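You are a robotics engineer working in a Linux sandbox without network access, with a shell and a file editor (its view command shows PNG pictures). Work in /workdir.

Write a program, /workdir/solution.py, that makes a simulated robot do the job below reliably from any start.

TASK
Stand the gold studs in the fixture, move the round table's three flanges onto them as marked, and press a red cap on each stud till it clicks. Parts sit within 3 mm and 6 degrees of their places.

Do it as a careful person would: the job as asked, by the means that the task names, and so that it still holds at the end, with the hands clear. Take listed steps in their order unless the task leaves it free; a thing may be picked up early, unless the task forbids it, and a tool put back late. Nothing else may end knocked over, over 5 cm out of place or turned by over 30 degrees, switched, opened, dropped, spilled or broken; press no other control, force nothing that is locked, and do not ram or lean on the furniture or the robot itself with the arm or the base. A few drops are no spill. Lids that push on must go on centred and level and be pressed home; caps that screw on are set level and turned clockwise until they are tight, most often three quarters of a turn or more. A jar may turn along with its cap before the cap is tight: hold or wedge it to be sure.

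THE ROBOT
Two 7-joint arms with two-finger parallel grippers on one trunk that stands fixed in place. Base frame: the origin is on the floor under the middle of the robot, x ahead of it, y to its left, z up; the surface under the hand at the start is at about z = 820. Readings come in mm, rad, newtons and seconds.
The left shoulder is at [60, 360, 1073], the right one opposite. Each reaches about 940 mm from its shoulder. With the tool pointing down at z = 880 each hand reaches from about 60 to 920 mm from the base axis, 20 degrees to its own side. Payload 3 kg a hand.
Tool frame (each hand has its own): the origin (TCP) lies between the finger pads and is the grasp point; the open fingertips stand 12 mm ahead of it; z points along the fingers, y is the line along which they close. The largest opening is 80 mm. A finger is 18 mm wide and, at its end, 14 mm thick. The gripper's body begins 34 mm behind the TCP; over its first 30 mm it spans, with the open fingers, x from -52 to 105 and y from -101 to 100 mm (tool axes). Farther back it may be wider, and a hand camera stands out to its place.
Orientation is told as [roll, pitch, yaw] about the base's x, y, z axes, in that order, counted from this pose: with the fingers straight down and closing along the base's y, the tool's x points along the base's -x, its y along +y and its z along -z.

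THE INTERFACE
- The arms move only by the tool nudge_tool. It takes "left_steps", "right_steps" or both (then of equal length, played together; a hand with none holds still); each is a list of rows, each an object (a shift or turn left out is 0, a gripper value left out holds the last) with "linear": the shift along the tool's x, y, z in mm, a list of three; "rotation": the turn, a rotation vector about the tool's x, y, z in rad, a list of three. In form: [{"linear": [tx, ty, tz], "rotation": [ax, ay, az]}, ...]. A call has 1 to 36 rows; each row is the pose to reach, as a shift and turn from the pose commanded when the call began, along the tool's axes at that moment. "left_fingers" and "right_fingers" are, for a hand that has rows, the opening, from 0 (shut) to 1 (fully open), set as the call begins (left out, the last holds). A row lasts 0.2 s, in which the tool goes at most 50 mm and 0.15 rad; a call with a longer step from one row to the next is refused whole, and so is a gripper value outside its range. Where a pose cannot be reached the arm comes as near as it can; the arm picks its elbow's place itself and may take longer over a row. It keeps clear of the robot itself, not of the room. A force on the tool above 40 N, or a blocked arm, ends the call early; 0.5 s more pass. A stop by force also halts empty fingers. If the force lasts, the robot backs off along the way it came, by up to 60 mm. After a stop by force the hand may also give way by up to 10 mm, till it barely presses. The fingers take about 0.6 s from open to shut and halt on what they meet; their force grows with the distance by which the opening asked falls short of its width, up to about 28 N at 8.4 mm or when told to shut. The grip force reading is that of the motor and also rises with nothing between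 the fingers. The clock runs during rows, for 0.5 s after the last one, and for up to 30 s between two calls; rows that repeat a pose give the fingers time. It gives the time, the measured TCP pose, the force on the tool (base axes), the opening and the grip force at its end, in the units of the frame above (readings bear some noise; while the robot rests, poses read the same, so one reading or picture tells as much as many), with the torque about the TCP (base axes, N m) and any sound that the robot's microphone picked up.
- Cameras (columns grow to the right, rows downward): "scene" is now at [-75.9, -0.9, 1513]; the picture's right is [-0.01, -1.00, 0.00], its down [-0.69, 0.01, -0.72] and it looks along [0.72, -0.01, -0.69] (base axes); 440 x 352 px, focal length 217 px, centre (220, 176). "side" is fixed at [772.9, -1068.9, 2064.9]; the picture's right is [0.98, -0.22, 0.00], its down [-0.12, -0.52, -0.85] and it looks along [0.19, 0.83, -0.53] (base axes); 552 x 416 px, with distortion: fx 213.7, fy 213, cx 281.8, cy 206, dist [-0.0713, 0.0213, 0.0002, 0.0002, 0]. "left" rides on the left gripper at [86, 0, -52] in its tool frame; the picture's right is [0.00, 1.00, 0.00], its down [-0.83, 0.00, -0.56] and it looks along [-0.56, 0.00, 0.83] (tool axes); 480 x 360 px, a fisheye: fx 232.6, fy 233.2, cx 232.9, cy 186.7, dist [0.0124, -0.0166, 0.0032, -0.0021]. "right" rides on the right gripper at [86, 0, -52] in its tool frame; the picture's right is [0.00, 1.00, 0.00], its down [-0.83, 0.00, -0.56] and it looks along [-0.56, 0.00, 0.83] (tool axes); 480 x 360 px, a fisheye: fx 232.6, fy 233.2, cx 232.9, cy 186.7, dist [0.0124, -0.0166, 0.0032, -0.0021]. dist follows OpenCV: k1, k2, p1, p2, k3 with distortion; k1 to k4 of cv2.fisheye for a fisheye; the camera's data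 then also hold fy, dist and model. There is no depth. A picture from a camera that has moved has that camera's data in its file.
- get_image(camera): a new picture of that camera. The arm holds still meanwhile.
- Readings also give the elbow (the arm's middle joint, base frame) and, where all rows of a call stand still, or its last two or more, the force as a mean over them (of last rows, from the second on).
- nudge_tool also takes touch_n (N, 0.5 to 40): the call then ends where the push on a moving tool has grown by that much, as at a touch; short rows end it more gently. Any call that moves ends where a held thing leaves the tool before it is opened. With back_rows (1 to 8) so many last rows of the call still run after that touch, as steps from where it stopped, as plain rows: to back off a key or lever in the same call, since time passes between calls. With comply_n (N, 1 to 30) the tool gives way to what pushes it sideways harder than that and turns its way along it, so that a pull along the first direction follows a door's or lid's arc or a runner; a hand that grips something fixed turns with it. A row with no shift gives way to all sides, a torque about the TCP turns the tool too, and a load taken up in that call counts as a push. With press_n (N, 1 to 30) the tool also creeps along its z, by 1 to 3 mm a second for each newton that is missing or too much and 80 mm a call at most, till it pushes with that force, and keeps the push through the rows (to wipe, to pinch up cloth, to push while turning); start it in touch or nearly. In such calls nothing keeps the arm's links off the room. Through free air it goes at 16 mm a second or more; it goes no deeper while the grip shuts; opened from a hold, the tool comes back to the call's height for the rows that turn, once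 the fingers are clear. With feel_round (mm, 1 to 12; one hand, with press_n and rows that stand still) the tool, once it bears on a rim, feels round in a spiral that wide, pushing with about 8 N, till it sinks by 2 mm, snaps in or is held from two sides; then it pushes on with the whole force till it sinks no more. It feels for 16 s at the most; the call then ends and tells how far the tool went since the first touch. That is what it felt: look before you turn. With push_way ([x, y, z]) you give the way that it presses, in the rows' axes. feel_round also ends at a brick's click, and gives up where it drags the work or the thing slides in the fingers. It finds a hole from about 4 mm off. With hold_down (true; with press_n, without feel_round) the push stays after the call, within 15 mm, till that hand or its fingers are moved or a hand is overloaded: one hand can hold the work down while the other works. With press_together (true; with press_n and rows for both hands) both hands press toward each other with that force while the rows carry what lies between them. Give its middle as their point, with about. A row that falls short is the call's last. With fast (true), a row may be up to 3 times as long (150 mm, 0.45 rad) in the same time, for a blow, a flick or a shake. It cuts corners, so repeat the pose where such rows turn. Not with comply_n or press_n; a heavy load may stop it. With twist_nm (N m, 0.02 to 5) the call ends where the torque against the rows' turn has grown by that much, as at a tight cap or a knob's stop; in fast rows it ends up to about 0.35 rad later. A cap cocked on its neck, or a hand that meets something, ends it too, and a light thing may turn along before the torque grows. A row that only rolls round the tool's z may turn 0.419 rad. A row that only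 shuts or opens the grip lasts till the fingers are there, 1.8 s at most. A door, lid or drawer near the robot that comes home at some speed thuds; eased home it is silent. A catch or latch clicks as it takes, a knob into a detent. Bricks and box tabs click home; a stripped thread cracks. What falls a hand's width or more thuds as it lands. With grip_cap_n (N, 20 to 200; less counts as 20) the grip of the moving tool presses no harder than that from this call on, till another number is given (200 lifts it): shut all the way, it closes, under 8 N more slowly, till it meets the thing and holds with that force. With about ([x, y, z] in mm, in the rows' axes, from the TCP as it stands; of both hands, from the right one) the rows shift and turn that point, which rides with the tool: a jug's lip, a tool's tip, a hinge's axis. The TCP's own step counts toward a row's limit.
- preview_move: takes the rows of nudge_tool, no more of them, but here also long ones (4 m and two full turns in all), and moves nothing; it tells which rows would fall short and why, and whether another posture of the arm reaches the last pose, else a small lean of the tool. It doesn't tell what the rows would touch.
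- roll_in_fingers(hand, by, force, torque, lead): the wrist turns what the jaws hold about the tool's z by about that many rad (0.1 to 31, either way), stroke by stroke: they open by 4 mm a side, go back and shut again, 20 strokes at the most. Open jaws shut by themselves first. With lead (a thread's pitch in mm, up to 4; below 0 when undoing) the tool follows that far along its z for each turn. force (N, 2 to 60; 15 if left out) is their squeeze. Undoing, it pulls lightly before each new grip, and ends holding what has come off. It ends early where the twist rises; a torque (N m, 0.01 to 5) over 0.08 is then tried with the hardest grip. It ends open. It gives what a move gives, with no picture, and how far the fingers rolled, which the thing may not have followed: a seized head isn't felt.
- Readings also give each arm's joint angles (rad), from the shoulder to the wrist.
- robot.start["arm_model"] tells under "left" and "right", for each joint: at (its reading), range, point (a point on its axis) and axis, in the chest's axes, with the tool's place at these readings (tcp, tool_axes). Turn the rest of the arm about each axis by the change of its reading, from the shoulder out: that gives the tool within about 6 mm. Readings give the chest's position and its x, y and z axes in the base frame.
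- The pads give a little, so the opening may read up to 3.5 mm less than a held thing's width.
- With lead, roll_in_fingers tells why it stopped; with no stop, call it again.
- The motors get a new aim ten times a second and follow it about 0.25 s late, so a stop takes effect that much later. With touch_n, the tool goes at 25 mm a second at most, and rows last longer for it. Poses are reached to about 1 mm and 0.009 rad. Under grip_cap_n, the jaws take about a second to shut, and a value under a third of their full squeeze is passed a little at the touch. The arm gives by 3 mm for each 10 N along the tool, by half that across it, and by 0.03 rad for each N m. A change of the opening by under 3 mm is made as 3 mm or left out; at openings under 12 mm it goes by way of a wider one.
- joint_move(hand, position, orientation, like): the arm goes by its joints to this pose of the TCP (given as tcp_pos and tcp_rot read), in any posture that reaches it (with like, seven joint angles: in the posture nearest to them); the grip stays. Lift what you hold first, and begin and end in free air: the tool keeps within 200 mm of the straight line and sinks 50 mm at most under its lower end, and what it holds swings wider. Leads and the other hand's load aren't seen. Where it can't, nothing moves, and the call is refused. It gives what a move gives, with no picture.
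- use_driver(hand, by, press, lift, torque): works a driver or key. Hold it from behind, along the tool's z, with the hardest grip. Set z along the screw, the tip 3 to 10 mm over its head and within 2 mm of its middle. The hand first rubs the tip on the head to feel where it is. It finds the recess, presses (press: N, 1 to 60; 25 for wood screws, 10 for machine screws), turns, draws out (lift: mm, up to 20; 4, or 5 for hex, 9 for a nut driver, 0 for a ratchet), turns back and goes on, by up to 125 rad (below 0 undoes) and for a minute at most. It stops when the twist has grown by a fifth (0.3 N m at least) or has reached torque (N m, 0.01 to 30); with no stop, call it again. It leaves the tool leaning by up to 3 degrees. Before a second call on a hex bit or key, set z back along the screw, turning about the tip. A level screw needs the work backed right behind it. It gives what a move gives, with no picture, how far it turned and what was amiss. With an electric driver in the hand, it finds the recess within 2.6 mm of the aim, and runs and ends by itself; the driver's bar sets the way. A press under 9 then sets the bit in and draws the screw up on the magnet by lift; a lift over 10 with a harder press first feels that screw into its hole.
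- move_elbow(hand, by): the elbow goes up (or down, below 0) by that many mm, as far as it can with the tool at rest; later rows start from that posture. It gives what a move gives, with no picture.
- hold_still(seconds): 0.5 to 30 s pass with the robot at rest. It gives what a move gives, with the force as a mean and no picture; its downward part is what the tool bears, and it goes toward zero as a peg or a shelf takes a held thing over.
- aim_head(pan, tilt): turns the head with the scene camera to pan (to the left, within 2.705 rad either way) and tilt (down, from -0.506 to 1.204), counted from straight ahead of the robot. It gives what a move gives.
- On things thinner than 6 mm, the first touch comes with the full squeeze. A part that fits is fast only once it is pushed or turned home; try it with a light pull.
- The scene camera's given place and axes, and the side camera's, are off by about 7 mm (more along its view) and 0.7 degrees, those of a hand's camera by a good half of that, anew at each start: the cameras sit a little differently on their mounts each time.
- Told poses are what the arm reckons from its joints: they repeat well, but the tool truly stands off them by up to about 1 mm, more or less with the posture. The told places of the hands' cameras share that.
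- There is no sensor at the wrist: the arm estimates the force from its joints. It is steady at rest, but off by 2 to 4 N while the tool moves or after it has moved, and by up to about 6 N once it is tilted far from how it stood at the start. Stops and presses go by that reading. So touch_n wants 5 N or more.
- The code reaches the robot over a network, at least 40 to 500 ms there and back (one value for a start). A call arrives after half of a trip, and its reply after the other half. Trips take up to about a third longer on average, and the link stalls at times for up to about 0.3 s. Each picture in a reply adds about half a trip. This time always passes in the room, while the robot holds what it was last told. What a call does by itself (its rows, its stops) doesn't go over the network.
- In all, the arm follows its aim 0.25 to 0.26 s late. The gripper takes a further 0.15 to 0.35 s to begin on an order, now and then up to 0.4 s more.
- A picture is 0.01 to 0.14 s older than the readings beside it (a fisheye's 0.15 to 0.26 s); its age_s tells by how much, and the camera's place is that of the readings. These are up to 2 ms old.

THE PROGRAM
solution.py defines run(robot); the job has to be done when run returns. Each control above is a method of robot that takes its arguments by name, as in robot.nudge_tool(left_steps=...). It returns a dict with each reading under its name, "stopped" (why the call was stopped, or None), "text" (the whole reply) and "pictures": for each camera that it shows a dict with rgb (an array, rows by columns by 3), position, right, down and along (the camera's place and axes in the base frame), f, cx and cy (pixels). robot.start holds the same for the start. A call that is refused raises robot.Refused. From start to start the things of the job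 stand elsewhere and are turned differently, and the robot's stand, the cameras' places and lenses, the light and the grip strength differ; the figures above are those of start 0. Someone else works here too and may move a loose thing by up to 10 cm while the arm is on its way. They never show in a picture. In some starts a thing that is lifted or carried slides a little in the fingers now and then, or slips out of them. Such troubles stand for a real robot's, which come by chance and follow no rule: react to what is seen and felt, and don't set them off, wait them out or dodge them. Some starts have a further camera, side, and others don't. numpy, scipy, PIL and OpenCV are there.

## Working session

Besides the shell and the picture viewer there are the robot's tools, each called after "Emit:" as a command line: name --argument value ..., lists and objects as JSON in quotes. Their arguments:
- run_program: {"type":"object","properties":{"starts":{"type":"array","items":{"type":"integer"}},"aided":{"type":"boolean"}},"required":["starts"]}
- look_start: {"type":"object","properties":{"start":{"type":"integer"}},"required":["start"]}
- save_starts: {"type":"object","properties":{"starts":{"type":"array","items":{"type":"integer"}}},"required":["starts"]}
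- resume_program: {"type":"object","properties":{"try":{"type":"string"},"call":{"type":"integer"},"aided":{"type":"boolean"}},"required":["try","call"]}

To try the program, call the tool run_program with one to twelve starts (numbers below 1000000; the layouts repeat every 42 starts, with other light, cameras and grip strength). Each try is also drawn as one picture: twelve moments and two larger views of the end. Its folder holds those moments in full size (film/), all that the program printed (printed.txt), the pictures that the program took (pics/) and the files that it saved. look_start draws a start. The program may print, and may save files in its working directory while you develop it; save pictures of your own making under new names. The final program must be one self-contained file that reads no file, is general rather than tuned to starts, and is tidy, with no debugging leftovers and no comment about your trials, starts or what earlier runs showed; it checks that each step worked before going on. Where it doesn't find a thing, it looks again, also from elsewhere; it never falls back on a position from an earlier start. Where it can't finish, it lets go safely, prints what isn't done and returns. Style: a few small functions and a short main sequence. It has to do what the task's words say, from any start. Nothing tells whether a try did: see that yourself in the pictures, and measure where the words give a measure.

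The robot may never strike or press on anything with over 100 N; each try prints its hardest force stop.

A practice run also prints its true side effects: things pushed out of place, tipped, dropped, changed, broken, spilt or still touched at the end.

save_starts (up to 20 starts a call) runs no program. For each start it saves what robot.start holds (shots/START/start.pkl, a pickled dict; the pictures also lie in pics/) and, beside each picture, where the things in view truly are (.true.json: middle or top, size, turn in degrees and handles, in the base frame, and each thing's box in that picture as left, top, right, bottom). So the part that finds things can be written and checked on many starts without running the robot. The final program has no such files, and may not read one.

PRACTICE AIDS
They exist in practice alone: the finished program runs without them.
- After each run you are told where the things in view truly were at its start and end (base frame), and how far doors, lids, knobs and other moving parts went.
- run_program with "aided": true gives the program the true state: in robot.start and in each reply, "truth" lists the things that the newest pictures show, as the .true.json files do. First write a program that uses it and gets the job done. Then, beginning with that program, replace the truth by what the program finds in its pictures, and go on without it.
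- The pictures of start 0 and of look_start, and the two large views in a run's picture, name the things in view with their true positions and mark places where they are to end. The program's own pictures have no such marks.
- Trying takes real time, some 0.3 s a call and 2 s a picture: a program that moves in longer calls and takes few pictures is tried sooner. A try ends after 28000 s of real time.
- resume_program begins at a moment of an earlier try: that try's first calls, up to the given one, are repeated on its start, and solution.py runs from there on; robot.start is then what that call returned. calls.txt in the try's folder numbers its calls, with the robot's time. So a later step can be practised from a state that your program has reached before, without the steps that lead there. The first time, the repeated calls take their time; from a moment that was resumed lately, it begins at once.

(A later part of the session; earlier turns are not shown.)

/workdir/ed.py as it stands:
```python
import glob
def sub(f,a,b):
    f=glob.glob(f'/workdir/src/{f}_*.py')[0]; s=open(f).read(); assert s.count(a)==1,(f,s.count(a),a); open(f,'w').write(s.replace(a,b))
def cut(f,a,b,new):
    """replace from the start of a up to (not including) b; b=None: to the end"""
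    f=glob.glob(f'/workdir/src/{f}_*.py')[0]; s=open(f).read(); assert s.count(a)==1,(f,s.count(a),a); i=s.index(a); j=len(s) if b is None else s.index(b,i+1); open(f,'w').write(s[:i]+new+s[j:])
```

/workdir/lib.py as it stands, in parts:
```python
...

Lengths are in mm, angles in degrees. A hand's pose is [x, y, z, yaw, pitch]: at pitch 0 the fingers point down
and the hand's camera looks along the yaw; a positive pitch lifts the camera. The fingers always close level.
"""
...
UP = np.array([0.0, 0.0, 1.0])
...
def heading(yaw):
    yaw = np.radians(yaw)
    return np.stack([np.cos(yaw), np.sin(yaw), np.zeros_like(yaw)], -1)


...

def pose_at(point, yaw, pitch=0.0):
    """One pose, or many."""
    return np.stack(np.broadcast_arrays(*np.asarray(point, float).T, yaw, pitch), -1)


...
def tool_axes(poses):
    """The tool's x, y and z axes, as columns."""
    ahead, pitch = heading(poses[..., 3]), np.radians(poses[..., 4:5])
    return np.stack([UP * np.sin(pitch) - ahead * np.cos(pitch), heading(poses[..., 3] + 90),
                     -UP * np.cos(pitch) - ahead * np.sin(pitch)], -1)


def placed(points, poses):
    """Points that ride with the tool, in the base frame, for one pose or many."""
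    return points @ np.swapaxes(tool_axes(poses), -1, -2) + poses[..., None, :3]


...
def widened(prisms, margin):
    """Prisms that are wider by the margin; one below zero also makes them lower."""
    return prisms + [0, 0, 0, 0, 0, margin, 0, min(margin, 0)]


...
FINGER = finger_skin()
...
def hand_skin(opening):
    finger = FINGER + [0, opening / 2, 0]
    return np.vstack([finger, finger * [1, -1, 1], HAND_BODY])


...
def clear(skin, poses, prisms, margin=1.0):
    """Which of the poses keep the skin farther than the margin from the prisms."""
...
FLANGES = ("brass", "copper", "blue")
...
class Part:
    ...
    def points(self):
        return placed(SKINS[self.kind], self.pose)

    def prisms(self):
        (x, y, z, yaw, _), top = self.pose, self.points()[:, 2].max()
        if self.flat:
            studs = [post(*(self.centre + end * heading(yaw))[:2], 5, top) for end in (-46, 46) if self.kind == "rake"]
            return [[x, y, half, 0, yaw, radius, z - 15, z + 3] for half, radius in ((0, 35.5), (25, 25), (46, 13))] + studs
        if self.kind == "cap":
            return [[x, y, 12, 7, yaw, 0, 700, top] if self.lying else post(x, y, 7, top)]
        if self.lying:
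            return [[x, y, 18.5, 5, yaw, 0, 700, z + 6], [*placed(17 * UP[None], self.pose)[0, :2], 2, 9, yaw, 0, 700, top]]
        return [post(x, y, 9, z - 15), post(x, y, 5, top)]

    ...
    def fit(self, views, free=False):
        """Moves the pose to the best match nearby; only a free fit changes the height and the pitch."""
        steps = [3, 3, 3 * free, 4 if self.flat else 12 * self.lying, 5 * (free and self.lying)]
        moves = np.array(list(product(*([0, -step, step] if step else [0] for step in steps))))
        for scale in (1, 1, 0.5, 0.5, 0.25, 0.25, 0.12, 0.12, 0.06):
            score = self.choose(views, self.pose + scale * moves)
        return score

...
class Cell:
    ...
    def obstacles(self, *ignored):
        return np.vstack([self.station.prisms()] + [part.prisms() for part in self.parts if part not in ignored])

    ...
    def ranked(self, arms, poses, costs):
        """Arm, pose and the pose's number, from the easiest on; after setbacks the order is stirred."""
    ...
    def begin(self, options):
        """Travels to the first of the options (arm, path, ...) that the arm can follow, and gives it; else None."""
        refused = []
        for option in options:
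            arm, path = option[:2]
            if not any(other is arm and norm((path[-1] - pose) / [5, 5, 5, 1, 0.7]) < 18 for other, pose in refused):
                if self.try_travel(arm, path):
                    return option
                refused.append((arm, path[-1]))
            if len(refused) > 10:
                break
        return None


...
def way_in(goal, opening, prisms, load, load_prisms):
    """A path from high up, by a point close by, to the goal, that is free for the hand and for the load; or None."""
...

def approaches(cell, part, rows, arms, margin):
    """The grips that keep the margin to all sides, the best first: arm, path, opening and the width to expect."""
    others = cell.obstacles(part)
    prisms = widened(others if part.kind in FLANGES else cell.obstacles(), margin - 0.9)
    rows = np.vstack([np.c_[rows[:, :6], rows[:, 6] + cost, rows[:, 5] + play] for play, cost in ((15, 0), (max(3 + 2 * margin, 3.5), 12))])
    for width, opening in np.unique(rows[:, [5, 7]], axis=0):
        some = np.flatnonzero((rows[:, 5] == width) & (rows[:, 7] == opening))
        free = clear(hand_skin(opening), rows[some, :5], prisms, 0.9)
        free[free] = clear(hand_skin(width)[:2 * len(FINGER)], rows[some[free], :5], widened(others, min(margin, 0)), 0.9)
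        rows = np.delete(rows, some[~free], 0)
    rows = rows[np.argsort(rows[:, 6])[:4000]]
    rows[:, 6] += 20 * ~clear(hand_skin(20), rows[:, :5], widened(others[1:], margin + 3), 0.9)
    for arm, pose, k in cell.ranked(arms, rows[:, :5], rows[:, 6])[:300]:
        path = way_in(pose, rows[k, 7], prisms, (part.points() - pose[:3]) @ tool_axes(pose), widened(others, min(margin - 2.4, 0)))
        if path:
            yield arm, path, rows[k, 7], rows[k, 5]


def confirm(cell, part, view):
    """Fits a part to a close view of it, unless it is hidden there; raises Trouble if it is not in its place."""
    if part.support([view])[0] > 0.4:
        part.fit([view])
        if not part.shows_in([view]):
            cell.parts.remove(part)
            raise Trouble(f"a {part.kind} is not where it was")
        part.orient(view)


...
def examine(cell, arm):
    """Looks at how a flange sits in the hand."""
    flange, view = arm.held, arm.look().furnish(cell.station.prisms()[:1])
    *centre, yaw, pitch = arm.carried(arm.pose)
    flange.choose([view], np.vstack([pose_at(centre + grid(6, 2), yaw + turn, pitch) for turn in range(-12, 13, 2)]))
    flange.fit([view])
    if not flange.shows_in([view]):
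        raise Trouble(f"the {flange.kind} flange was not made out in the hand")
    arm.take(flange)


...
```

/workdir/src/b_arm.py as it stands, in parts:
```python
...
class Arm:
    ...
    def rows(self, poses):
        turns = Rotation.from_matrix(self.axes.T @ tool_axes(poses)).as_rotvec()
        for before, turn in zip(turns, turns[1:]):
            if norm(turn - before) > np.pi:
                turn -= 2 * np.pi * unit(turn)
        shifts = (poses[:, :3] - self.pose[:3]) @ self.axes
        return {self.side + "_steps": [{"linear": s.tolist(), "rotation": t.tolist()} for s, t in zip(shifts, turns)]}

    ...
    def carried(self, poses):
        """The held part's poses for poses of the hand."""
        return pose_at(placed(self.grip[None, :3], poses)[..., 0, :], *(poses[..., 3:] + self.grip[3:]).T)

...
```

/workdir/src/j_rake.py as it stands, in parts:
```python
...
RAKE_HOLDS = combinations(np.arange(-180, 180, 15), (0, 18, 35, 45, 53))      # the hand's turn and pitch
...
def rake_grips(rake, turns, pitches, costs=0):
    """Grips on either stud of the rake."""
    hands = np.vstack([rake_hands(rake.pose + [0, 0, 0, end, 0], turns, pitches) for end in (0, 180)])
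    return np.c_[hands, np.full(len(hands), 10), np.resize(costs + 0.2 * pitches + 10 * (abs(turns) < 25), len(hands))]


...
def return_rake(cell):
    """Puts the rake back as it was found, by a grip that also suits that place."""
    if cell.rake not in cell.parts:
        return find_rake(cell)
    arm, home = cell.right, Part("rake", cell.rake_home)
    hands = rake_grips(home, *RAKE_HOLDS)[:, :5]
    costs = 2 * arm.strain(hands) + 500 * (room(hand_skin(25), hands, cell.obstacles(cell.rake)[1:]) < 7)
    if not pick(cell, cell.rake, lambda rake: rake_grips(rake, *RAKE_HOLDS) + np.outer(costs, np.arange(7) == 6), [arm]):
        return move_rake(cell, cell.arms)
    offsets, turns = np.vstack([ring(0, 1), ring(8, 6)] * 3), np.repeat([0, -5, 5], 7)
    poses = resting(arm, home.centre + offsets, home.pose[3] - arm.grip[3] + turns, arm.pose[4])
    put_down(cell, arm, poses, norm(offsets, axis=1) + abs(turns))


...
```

```bash
cd /workdir && cp -r src src_032 && python - <<'E'
from ed import *
# ---- poses get a roll
sub('a','''Lengths are in mm, angles in degrees. A hand's pose is [x, y, z, yaw, pitch]: at pitch 0 the fingers point down
and the hand's camera looks along the yaw; a positive pitch lifts the camera. The fingers always close level.''',
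'''Lengths are in mm, angles in degrees. A hand's pose is [x, y, z, yaw, pitch, roll]: at pitch 0 the fingers point down
and the hand's camera looks along the yaw; a positive pitch lifts the camera. The hands never roll, only parts do.''')
sub('a','''def pose_at(point, yaw, pitch=0.0):
    """One pose, or many."""
    return np.stack(np.broadcast_arrays(*np.asarray(point, float).T, yaw, pitch), -1)''','''def pose_at(point, yaw, pitch=0.0, roll=0.0):
    """One pose, or many."""
    return np.stack(np.broadcast_arrays(*np.asarray(point, float).T, yaw, pitch, roll), -1)''')
cut('a','    ahead, pitch = heading(poses','def placed','''    ahead, left = heading(poses[..., 3]), heading(poses[..., 3] + 90)
    pitch, roll = np.radians(poses[..., 4:5]), np.radians(poses[..., 5:6])
    down = -UP * np.cos(pitch) - ahead * np.sin(pitch)
    return np.stack([UP * np.sin(pitch) - ahead * np.cos(pitch), left * np.cos(roll) + down * np.sin(roll),
                     down * np.cos(roll) - left * np.sin(roll)], -1)


''')
sub('f','norm((path[-1] - pose) / [5, 5, 5, 1, 0.7]) < 18','norm((path[-1] - pose) / [5, 5, 5, 1, 0.7, 1]) < 18')
cut('h','def approaches','def confirm','''def approaches(cell, part, rows, arms, margin):
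    """The grips that keep the margin to all sides, the best first: arm, path, opening and the width to expect."""
    others = cell.obstacles(part)
    prisms = widened(others if part.kind in FLANGES else cell.obstacles(), margin - 0.9)
    poses, (widths, costs) = np.tile(rows[:, :-2], (2, 1)), np.tile(rows[:, -2:], (2, 1)).T
    snug = np.arange(len(poses)) >= len(rows)
    openings, costs = widths + np.where(snug, max(3 + 2 * margin, 3.5), 15), costs + 12 * snug
    free = np.zeros(len(poses), bool)
    for width, opening in set(zip(widths, openings)):
        some = np.flatnonzero((widths == width) & (openings == opening))
        some = some[clear(hand_skin(opening), poses[some], prisms, 0.9)]
        free[some] = clear(hand_skin(width)[:2 * len(FINGER)], poses[some], widened(others, min(margin, 0)), 0.9)
    best = np.flatnonzero(free)[np.argsort(costs[free])[:4000]]
    tight = ~clear(hand_skin(20), poses[best], widened(others[1:], margin + 3), 0.9)
    for arm, pose, k in cell.ranked(arms, poses[best], costs[best] + 20 * tight)[:300]:
        load, opening = (part.points() - pose[:3]) @ tool_axes(pose), openings[best[k]]
        path = way_in(pose, opening, prisms, load, widened(others, min(margin - 2.4, 0)))
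        if path:
            yield arm, path, opening, widths[best[k]]


''')
sub('j','rake.pose + [0, 0, 0, end, 0]','rake.pose + pose_at([0, 0, 0], end)')
sub('j','hands = rake_grips(home, *RAKE_HOLDS)[:, :5]','hands = rake_grips(home, *RAKE_HOLDS)[:, :-2]')
sub('j','rake_grips(rake, *RAKE_HOLDS) + np.outer(costs, np.arange(7) == 6)','rake_grips(rake, *RAKE_HOLDS, costs)')
sub('j','np.resize(costs + 0.2 * pitches + 10 * (abs(turns) < 25), len(hands))]','costs + np.tile(0.2 * pitches + 10 * (abs(turns) < 25), 2)]')
sub('e','(x, y, z, yaw, _), top = self.pose','(x, y, z, yaw), top = self.pose[:4]')
sub('e','5 * (free and self.lying)]','5 * (free and self.lying), 0]')
sub('k','*centre, yaw, pitch = arm.carried(arm.pose)','*centre, yaw, pitch, _ = arm.carried(arm.pose)')
E
grep -n "rake_hands(" src/j_rake.py | head -3; grep -n "\[4\]\|, 4\]\|3:\]" src/*.py | cut -c1-170
```

```text
19:def rake_hands(rakes, turns, pitches):
26:    hands = np.vstack([rake_hands(rake.pose + pose_at([0, 0, 0], end), turns, pitches) for end in (0, 180)])
236:    usable = np.flatnonzero(clear(hand_skin(25), rake_hands(alone.pose, turns, pitches), alone.prisms(), 1.5))
src/a_geom.py:72:    count = max(norm(end[:3] - start[:3]) / step, norm(end[3:] - start[3:]) / turn, 1)
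src/b_arm.py:51:            if stopped or norm(self.pose[:3] - some[-1, :3]) > 6 or norm(self.pose[3:] - some[-1, 3:]) > 3:
src/b_arm.py:95:        return pose_at(poses[..., :3], middle + wrap(poses[..., 3] - middle), poses[..., 4])
src/b_arm.py:114:        self.held, self.grip = part, pose_at(offset, *(part.pose[3:] - self.pose[3:]))
src/b_arm.py:118:        return pose_at(placed(self.grip[None, :3], poses)[..., 0, :], *(poses[..., 3:] + self.grip[3:]).T)
src/c_view.py:55:        self.axes = Rotation.from_rotvec(mount[3:]).as_matrix().T @ CAMERA_AXES @ self.tool.T
src/d_station.py:44:        prisms[:, 4] += self.yaw
src/e_parts.py:65:        return 45 < abs(self.pose[4]) < 135
src/e_parts.py:69:        return abs(self.pose[4]) <= 45
src/e_parts.py:123:        resting = pose_at(self.centre, self.pose[3], LYING[self.kind] if self.lying else self.pose[4])
src/e_parts.py:142:                self.pose = pose_at(self.centre, self.pose[3] + 180, -180 - self.pose[4] if self.lying else 180 - self.pose[4])
src/f_cell.py:24:        ways = [[start, goal]] + [[pose_at([*start[:2], z], *start[3:]), pose_at([*goal[:2], z], *goal[3:])]
src/f_cell.py:36:        stops = [arm.pose, pose_at(easy, *arm.pose[3:]), pose_at(easy, *goal[3:]), goal]
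src/h_grip.py:68:    back, least = heading(goal[3]) * np.sign(goal[4]), min(room(load, goal, load_prisms), 0.5) - 0.3
src/h_grip.py:69:    for slope in np.radians([90, 78, 62, 45, 28] if goal[4] else [90]):
src/h_grip.py:121:        if norm(shift) < 2.2 and abs(turn) < (1.5 if part is cell.rake else 8) and part.pose[4] == planned[4]:
src/i_put.py:33:    part.pose[4] = LYING[part.kind] if part.lying else 0
src/i_put.py:40:    part, pitch = arm.carried(arm.pose), arm.pose[4]
src/i_put.py:41:    if arm.held.flat or abs(pitch - TIPPING_PITCH) > 1.5 or abs(part[4]) < 45:
src/i_put.py:43:    return min(pitch - part[4] - 7, 60) if part[4] < 0 and abs(wrap(arm.grip[3])) < 25 else pitch + 83 * (part[4] > 135)
src/i_put.py:53:    if kind in POSTURES and abs(parts[0, 4]) < 45:
src/j_rake.py:80:    poses = resting(arm, home.centre + offsets, home.pose[3] - arm.grip[3] + turns, arm.pose[4])
src/k_job.py:112:            arm.grip[4] += 180
src/k_job.py:216:            with arm.visit(pose_at([*arm.pose[:2], BENCH], *arm.pose[3:])):
```

```bash
cd /workdir && ls && wc -l src/*.py && cat src/a_geom.py src/b_arm.py
```

```text
all_truth.json
ba.py
base.py
build.py
cam.py
centres.json
dev.py
ed.py
gs.sh
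lg.sh
lib.py
mont.py
mount0.pkl
mounts.pkl
off.py
ol.py
orth.py
orth2.py
pics
runs
shots
sim0.py
solution.py
src
src_032
st.py
start0
t1.py
t_ba.py
t_cal.py
t_cap.py
t_det.py
t_fine.py
t_fl.py
t_flg.py
t_gather.py
t_gr.py
t_grasp.py
t_hist.py
t_lab.py
t_map.py
t_map2.py
t_map3.py
t_probe.py
t_pt.py
t_rk.py
t_rk2.py
t_sheet.py
t_show.py
t_sl.py
t_spot.py
t_stats.py
t_survey.py
t_x.py
up.py
v
wire.py
  165 src/a_geom.py
  124 src/b_arm.py
  124 src/c_view.py
  119 src/d_station.py
  197 src/e_parts.py
   79 src/f_cell.py
  153 src/g_look.py
  139 src/h_grip.py
   69 src/i_put.py
  271 src/j_rake.py
  233 src/k_job.py
 1673 total
"""Studded flanges: stand the studs in the fixture, lay the flanges on them, cap the studs.

Lengths are in mm, angles in degrees. A hand's pose is [x, y, z, yaw, pitch, roll]: at pitch 0 the fingers point down
and the hand's camera looks along the yaw; a positive pitch lifts the camera. The hands never roll, only parts do.
"""
from contextlib import ExitStack, contextmanager, suppress
from itertools import islice, permutations, product

import cv2
import numpy as np
from numpy.linalg import norm
from scipy.spatial.transform import Rotation

BENCH, BAR_TOP, TABLE_TOP, TABLE_RADIUS = 820.0, 836.0, 888.0, 190.0
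UP = np.array([0.0, 0.0, 1.0])
CAMERA = np.array([86.4, 0.0, -51.65])
CAMERA_AXES = np.array([[0, 1, 0], [-0.8268, 0, -0.5625], [-0.5625, 0, 0.8268]])


class Trouble(Exception):
    """A step has not worked."""


# ---------------------------------------------------------------- geometry

def wrap(angle):
    return (angle + 180) % 360 - 180


def unit(vectors):
    return vectors / np.maximum(norm(vectors, axis=-1, keepdims=True), 1e-9)


def heading(yaw):
    yaw = np.radians(yaw)
    return np.stack([np.cos(yaw), np.sin(yaw), np.zeros_like(yaw)], -1)


def bearing(vector):
    return np.degrees(np.arctan2(vector[..., 1], vector[..., 0]))


def spin(yaw):
    return np.stack([heading(yaw), heading(yaw + 90), UP], -1)


def pose_at(point, yaw, pitch=0.0, roll=0.0):
    """One pose, or many."""
    return np.stack(np.broadcast_arrays(*np.asarray(point, float).T, yaw, pitch, roll), -1)


def shifted(pose, shift):
    return pose + pose_at(shift, 0)


def tool_axes(poses):
    """The tool's x, y and z axes, as columns."""
    ahead, left = heading(poses[..., 3]), heading(poses[..., 3] + 90)
    pitch, roll = np.radians(poses[..., 4:5]), np.radians(poses[..., 5:6])
    down = -UP * np.cos(pitch) - ahead * np.sin(pitch)
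    return np.stack([UP * np.sin(pitch) - ahead * np.cos(pitch), left * np.cos(roll) + down * np.sin(roll),
                     down * np.cos(roll) - left * np.sin(roll)], -1)


def placed(points, poses):
    """Points that ride with the tool, in the base frame, for one pose or many."""
    return points @ np.swapaxes(tool_axes(poses), -1, -2) + poses[..., None, :3]


def between(start, end, step, turn):
    """Evenly spaced poses after start, up to end."""
    count = max(norm(end[:3] - start[:3]) / step, norm(end[3:] - start[3:]) / turn, 1)
    return np.linspace(start, end, int(np.ceil(count)) + 1)[1:]


def block(x0, x1, y0, y1, top, bottom=700):
    """An upright prism: middle x and y, half sizes, yaw, rounding, bottom, top."""
    return [(x0 + x1) / 2, (y0 + y1) / 2, (x1 - x0) / 2, (y1 - y0) / 2, 0, 0, bottom, top]


def post(x, y, radius, top, bottom=700):
    return [x, y, 0, 0, 0, radius, bottom, top]


def gap(points, prisms, within=30):
    """The distance from each point to the nearest prism: negative inside, and at most `within`."""
    shape, points = points.shape[:-1], points.reshape(-1, 3).astype(np.float32)
    nearest = np.full(len(points), within, np.float32)
    x, y, z = np.ascontiguousarray(points.T)
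    low, high = points.min(0, initial=1e4) - within, points.max(0, initial=-1e4) + within
    for px, py, hx, hy, yaw, radius, bottom, top in np.asarray(prisms, np.float32):
        cos, sin = np.cos(np.radians(yaw)), np.sin(np.radians(yaw))
        wide, deep = abs(cos) * hx + abs(sin) * hy + radius, abs(sin) * hx + abs(cos) * hy + radius
        if top < low[2] or px + wide < low[0] or px - wide > high[0] or py + deep < low[1] or py - deep > high[1]:
            continue
        near = np.flatnonzero((z < top + within) & (abs(x - px) < wide + within) & (abs(y - py) < deep + within))
        dx, dy = x[near] - px, y[near] - py
        u, v = abs(dx * cos + dy * sin) - hx, abs(dy * cos - dx * sin) - hy
        side = np.hypot(np.maximum(u, 0), np.maximum(v, 0)) + np.minimum(np.maximum(u, v), 0) - radius
        over = np.maximum(bottom - z[near], z[near] - top)
        distance = np.hypot(np.maximum(side, 0), np.maximum(over, 0)) + np.minimum(np.maximum(side, over), 0)
        nearest[near] = np.minimum(nearest[near], distance)
    return nearest.reshape(shape)


def widened(prisms, margin):
    """Prisms that are wider by the margin; one below zero also makes them lower."""
    return prisms + [0, 0, 0, 0, 0, margin, 0, min(margin, 0)]


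def combinations(*choices):
    """Every combination of the choices, as one array for each of them."""
    return [grid.ravel() for grid in np.meshgrid(*choices, indexing="ij")]


def box_skin(xs, ys, zs, spacing):
    """Points all over a box."""
    grid = np.array(list(product(*(np.linspace(a, b, int(np.ceil((b - a) / spacing)) + 1) for a, b in (xs, ys, zs)))))
    return grid[((grid == grid.min(0)) | (grid == grid.max(0))).any(1)]


def ring(radius, count=24):
    return radius * heading(np.arange(count) * 360 / count)


def finger_skin():
    """The finger on the +y side, with the hand shut."""
    slices = []
    for z in (12.5, 8, 3, -3, -8, -13, -18, -23, -29):
        half = np.interp(-z, [3, 29], [9, 10.5])
        slices.append(box_skin((-half, half), (0, np.interp(-z, [3, 23], [14, 25])), (z, z), 6.5))
    return np.vstack(slices)


FINGER = finger_skin()
HAND_BODY = np.vstack([
    *(box_skin((-x, x), (-y, y), (z, z), spacing) for x, y, z, spacing in (
        (16.5, 60, -34, 11), (14, 86, -34, 10), (10, 101, -36, 10), (17, 101, -39, 17), (19.5, 102, -45, 13))),
    *(box_skin((x, x), (-102, 102), (-100, -58), 15) for x in (-28, 28)), box_skin((-52, -30), (-14, 14), (-75, -45.5), 11),
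    box_skin((30, 70), (-12, 12), (-80, -58), 14), box_skin((76, 106), (-16, 16), (-85, -48), 12.5),
    ring(48) - 110 * UP, ring(55) - 150 * UP])


def hand_skin(opening):
    finger = FINGER + [0, opening / 2, 0]
    return np.vstack([finger, finger * [1, -1, 1], HAND_BODY])


def room(skin, poses, prisms, within=8):
    """For each pose: how far the skin keeps from the prisms."""
    return gap(placed(skin, poses), prisms, within).min(-1, initial=within)


def clear(skin, poses, prisms, margin=1.0):
    """Which of the poses keep the skin farther than the margin from the prisms."""
    free = np.ones(len(poses), bool)
    for some in (skin[::29], skin[3::6], skin):
        if free.any():
            free[free] = room(some, poses[free], prisms, margin + 1) > margin
    return free


def trace(path, step=6.0, turn=4.0):
    """Poses close together along a path, without its first one."""
    return np.vstack([between(a, b, step, turn) for a, b in zip(path, path[1:])])


# ---------------------------------------------------------------- arms

class Arm:
    """One arm with its hand and camera."""

    def __init__(self, robot, side):
        self.robot, self.side, self.sign = robot, side, 1 if side == "left" else -1
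        self.shoulder = np.array([60.0, 360.0 * self.sign, 1073.0])
        self.rest = pose_at([400, 480 * self.sign, 1080], 0)
        self.mount, self.bias, self.casts = np.zeros(6), np.zeros(3), []
        self.opening, self.held, self.grip = 80.0, None, None
        self.note(robot.start, self.rest)

    @property
    def parked(self):
        return norm(self.pose - self.rest) < 10

    def note(self, reply, expected):
        """Takes the readings; the yaw is counted on, so that it tells how far the wrist is wound."""
        self.axes = Rotation.from_euler("xyz", reply[self.side + "_tcp_rot"]).as_matrix() * [-1, 1, -1]
        yaw = expected[3] + wrap(bearing(self.axes[:, 1]) - 90 - expected[3])
        pitch = np.degrees(np.arctan2(self.axes[2, 0], -self.axes[2, 2]))
        self.pose = pose_at(reply[self.side + "_tcp_pos"] + self.bias, yaw, pitch)
        self.width = reply[self.side + "_grip_width"]
        return reply

    def rows(self, poses):
        turns = Rotation.from_matrix(self.axes.T @ tool_axes(poses)).as_rotvec()
        for before, turn in zip(turns, turns[1:]):
            if norm(turn - before) > np.pi:
                turn -= 2 * np.pi * unit(turn)
        shifts = (poses[:, :3] - self.pose[:3]) @ self.axes
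        return {self.side + "_steps": [{"linear": s.tolist(), "rotation": t.tolist()} for s, t in zip(shifts, turns)]}

    def nudge(self, poses, **options):
        reply = self.robot.nudge_tool(**self.rows(poses), **options)
        return self.note(reply, (self.pose + poses[-1]) / 2)

    def check_load(self):
        if self.held and self.width < 4:
            raise Trouble(f"a {self.held.kind} has slipped out")

    def move(self, *goals):
        """Goes straight from goal to goal; raises Trouble if it is stopped, falls short or loses what it holds."""
        poses = trace([self.pose, *np.repeat(goals, 2, 0)[:-1]], 32 if self.held else 45, 7.5)
        for some in np.array_split(poses, len(poses) // 23 + 1):
            stopped = self.nudge(some)["stopped"]
            self.check_load()
            if stopped or norm(self.pose[:3] - some[-1, :3]) > 6 or norm(self.pose[3:] - some[-1, 3:]) > 3:
                raise Trouble(f"the {self.side} hand did not get there ({stopped or 'out of reach'})")

    def feel(self, goal, step=4.0, force=7):
        """Goes slowly toward the goal, and tries again after an early touch; tells whether it was held up."""
        for _ in range(2):
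            self.nudge(between(self.pose, goal, max(step, norm(goal[:3] - self.pose[:3]) / 35), 3), touch_n=force)
            self.check_load()
            if norm(goal[:3] - self.pose[:3]) < 7:
                return False
        return True

    @contextmanager
    def visit(self, goal, **options):
        """Feels its way to the goal, and in the end comes back the same way, whatever has happened."""
        start = self.pose
        try:
            yield self.feel(goal, **options)
        finally:
            for _ in range(2):
                if not self.nudge(between(self.pose, start, 12, 5))["stopped"]:
                    break
        self.check_load()

    def press(self, force, rows=4, **options):
        return self.nudge(np.tile(self.pose, (rows, 1)), press_n=force, **options)

    def fingers(self, opening):
        self.opening = opening
        self.nudge(self.pose[None], **{self.side + "_fingers": opening / 80})

    def look(self):
        self.note(self.robot.hold_still(seconds=0.5), self.pose)
        return View(self.robot.get_image(camera=self.side)["pictures"][self.side], self)

    def can_follow(self, path):
        try:
            return "every row is in reach" in self.robot.preview_move(**self.rows(trace([self.pose, *path], 200, 25)))["text"]
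        except self.robot.Refused:
            return False

    def wound(self, poses):
        """The same poses, with each yaw counted from the middle of the wrist's range."""
        middle = bearing(poses[..., :3] - self.shoulder) - 45 * self.sign
        return pose_at(poses[..., :3], middle + wrap(poses[..., 3] - middle), poses[..., 4])

    def strain(self, poses):
        """How awkward poses are for this arm: 0 is easy, and from 100 on they are out of reach."""
        tool = tool_axes(poses)[..., 2]
        hub = poses[..., :3] - 207 * tool - self.shoulder
        outward = heading(bearing(hub))
        forward = np.sum(tool * outward, -1)
        wrist = hub - 88 * unit(outward - tool * forward[..., None])
        reach = norm(wrist, axis=-1)
        forearm = np.arcsin(wrist[..., 2] / reach) - np.arccos(np.minimum((reach ** 2 + 47624) / (785.6 * reach), 1))
        bend = np.degrees(forearm - np.arctan2(tool[..., 2], forward)) - 12
        twist = wrap(self.sign * (poses[..., 3] - bearing(hub)) + 45)
        excess = np.maximum([reach - 670, 340 - reach, 15 - bend, abs(twist) - 130, -self.sign * hub[..., 1] - 590], 0)
        return np.tensordot([2, 1, 2, 3, 1.5], excess, 1)

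    def take(self, part):
        """Notes how the part sits in the hand."""
        offset = (part.centre - self.pose[:3]) @ self.axes * [1, part.flat, 1]
        self.held, self.grip = part, pose_at(offset, *(part.pose[3:] - self.pose[3:]))

    def carried(self, poses):
        """The held part's poses for poses of the hand."""
        return pose_at(placed(self.grip[None, :3], poses)[..., 0, :], *(poses[..., 3:] + self.grip[3:]).T)

    def load(self):
        """Points on what the hand holds, in the tool's frame."""
        if not self.held:
            return np.zeros((0, 3))
        return (placed(SKINS[self.held.kind], self.carried(self.pose)) - self.pose[:3]) @ tool_axes(self.pose)
```

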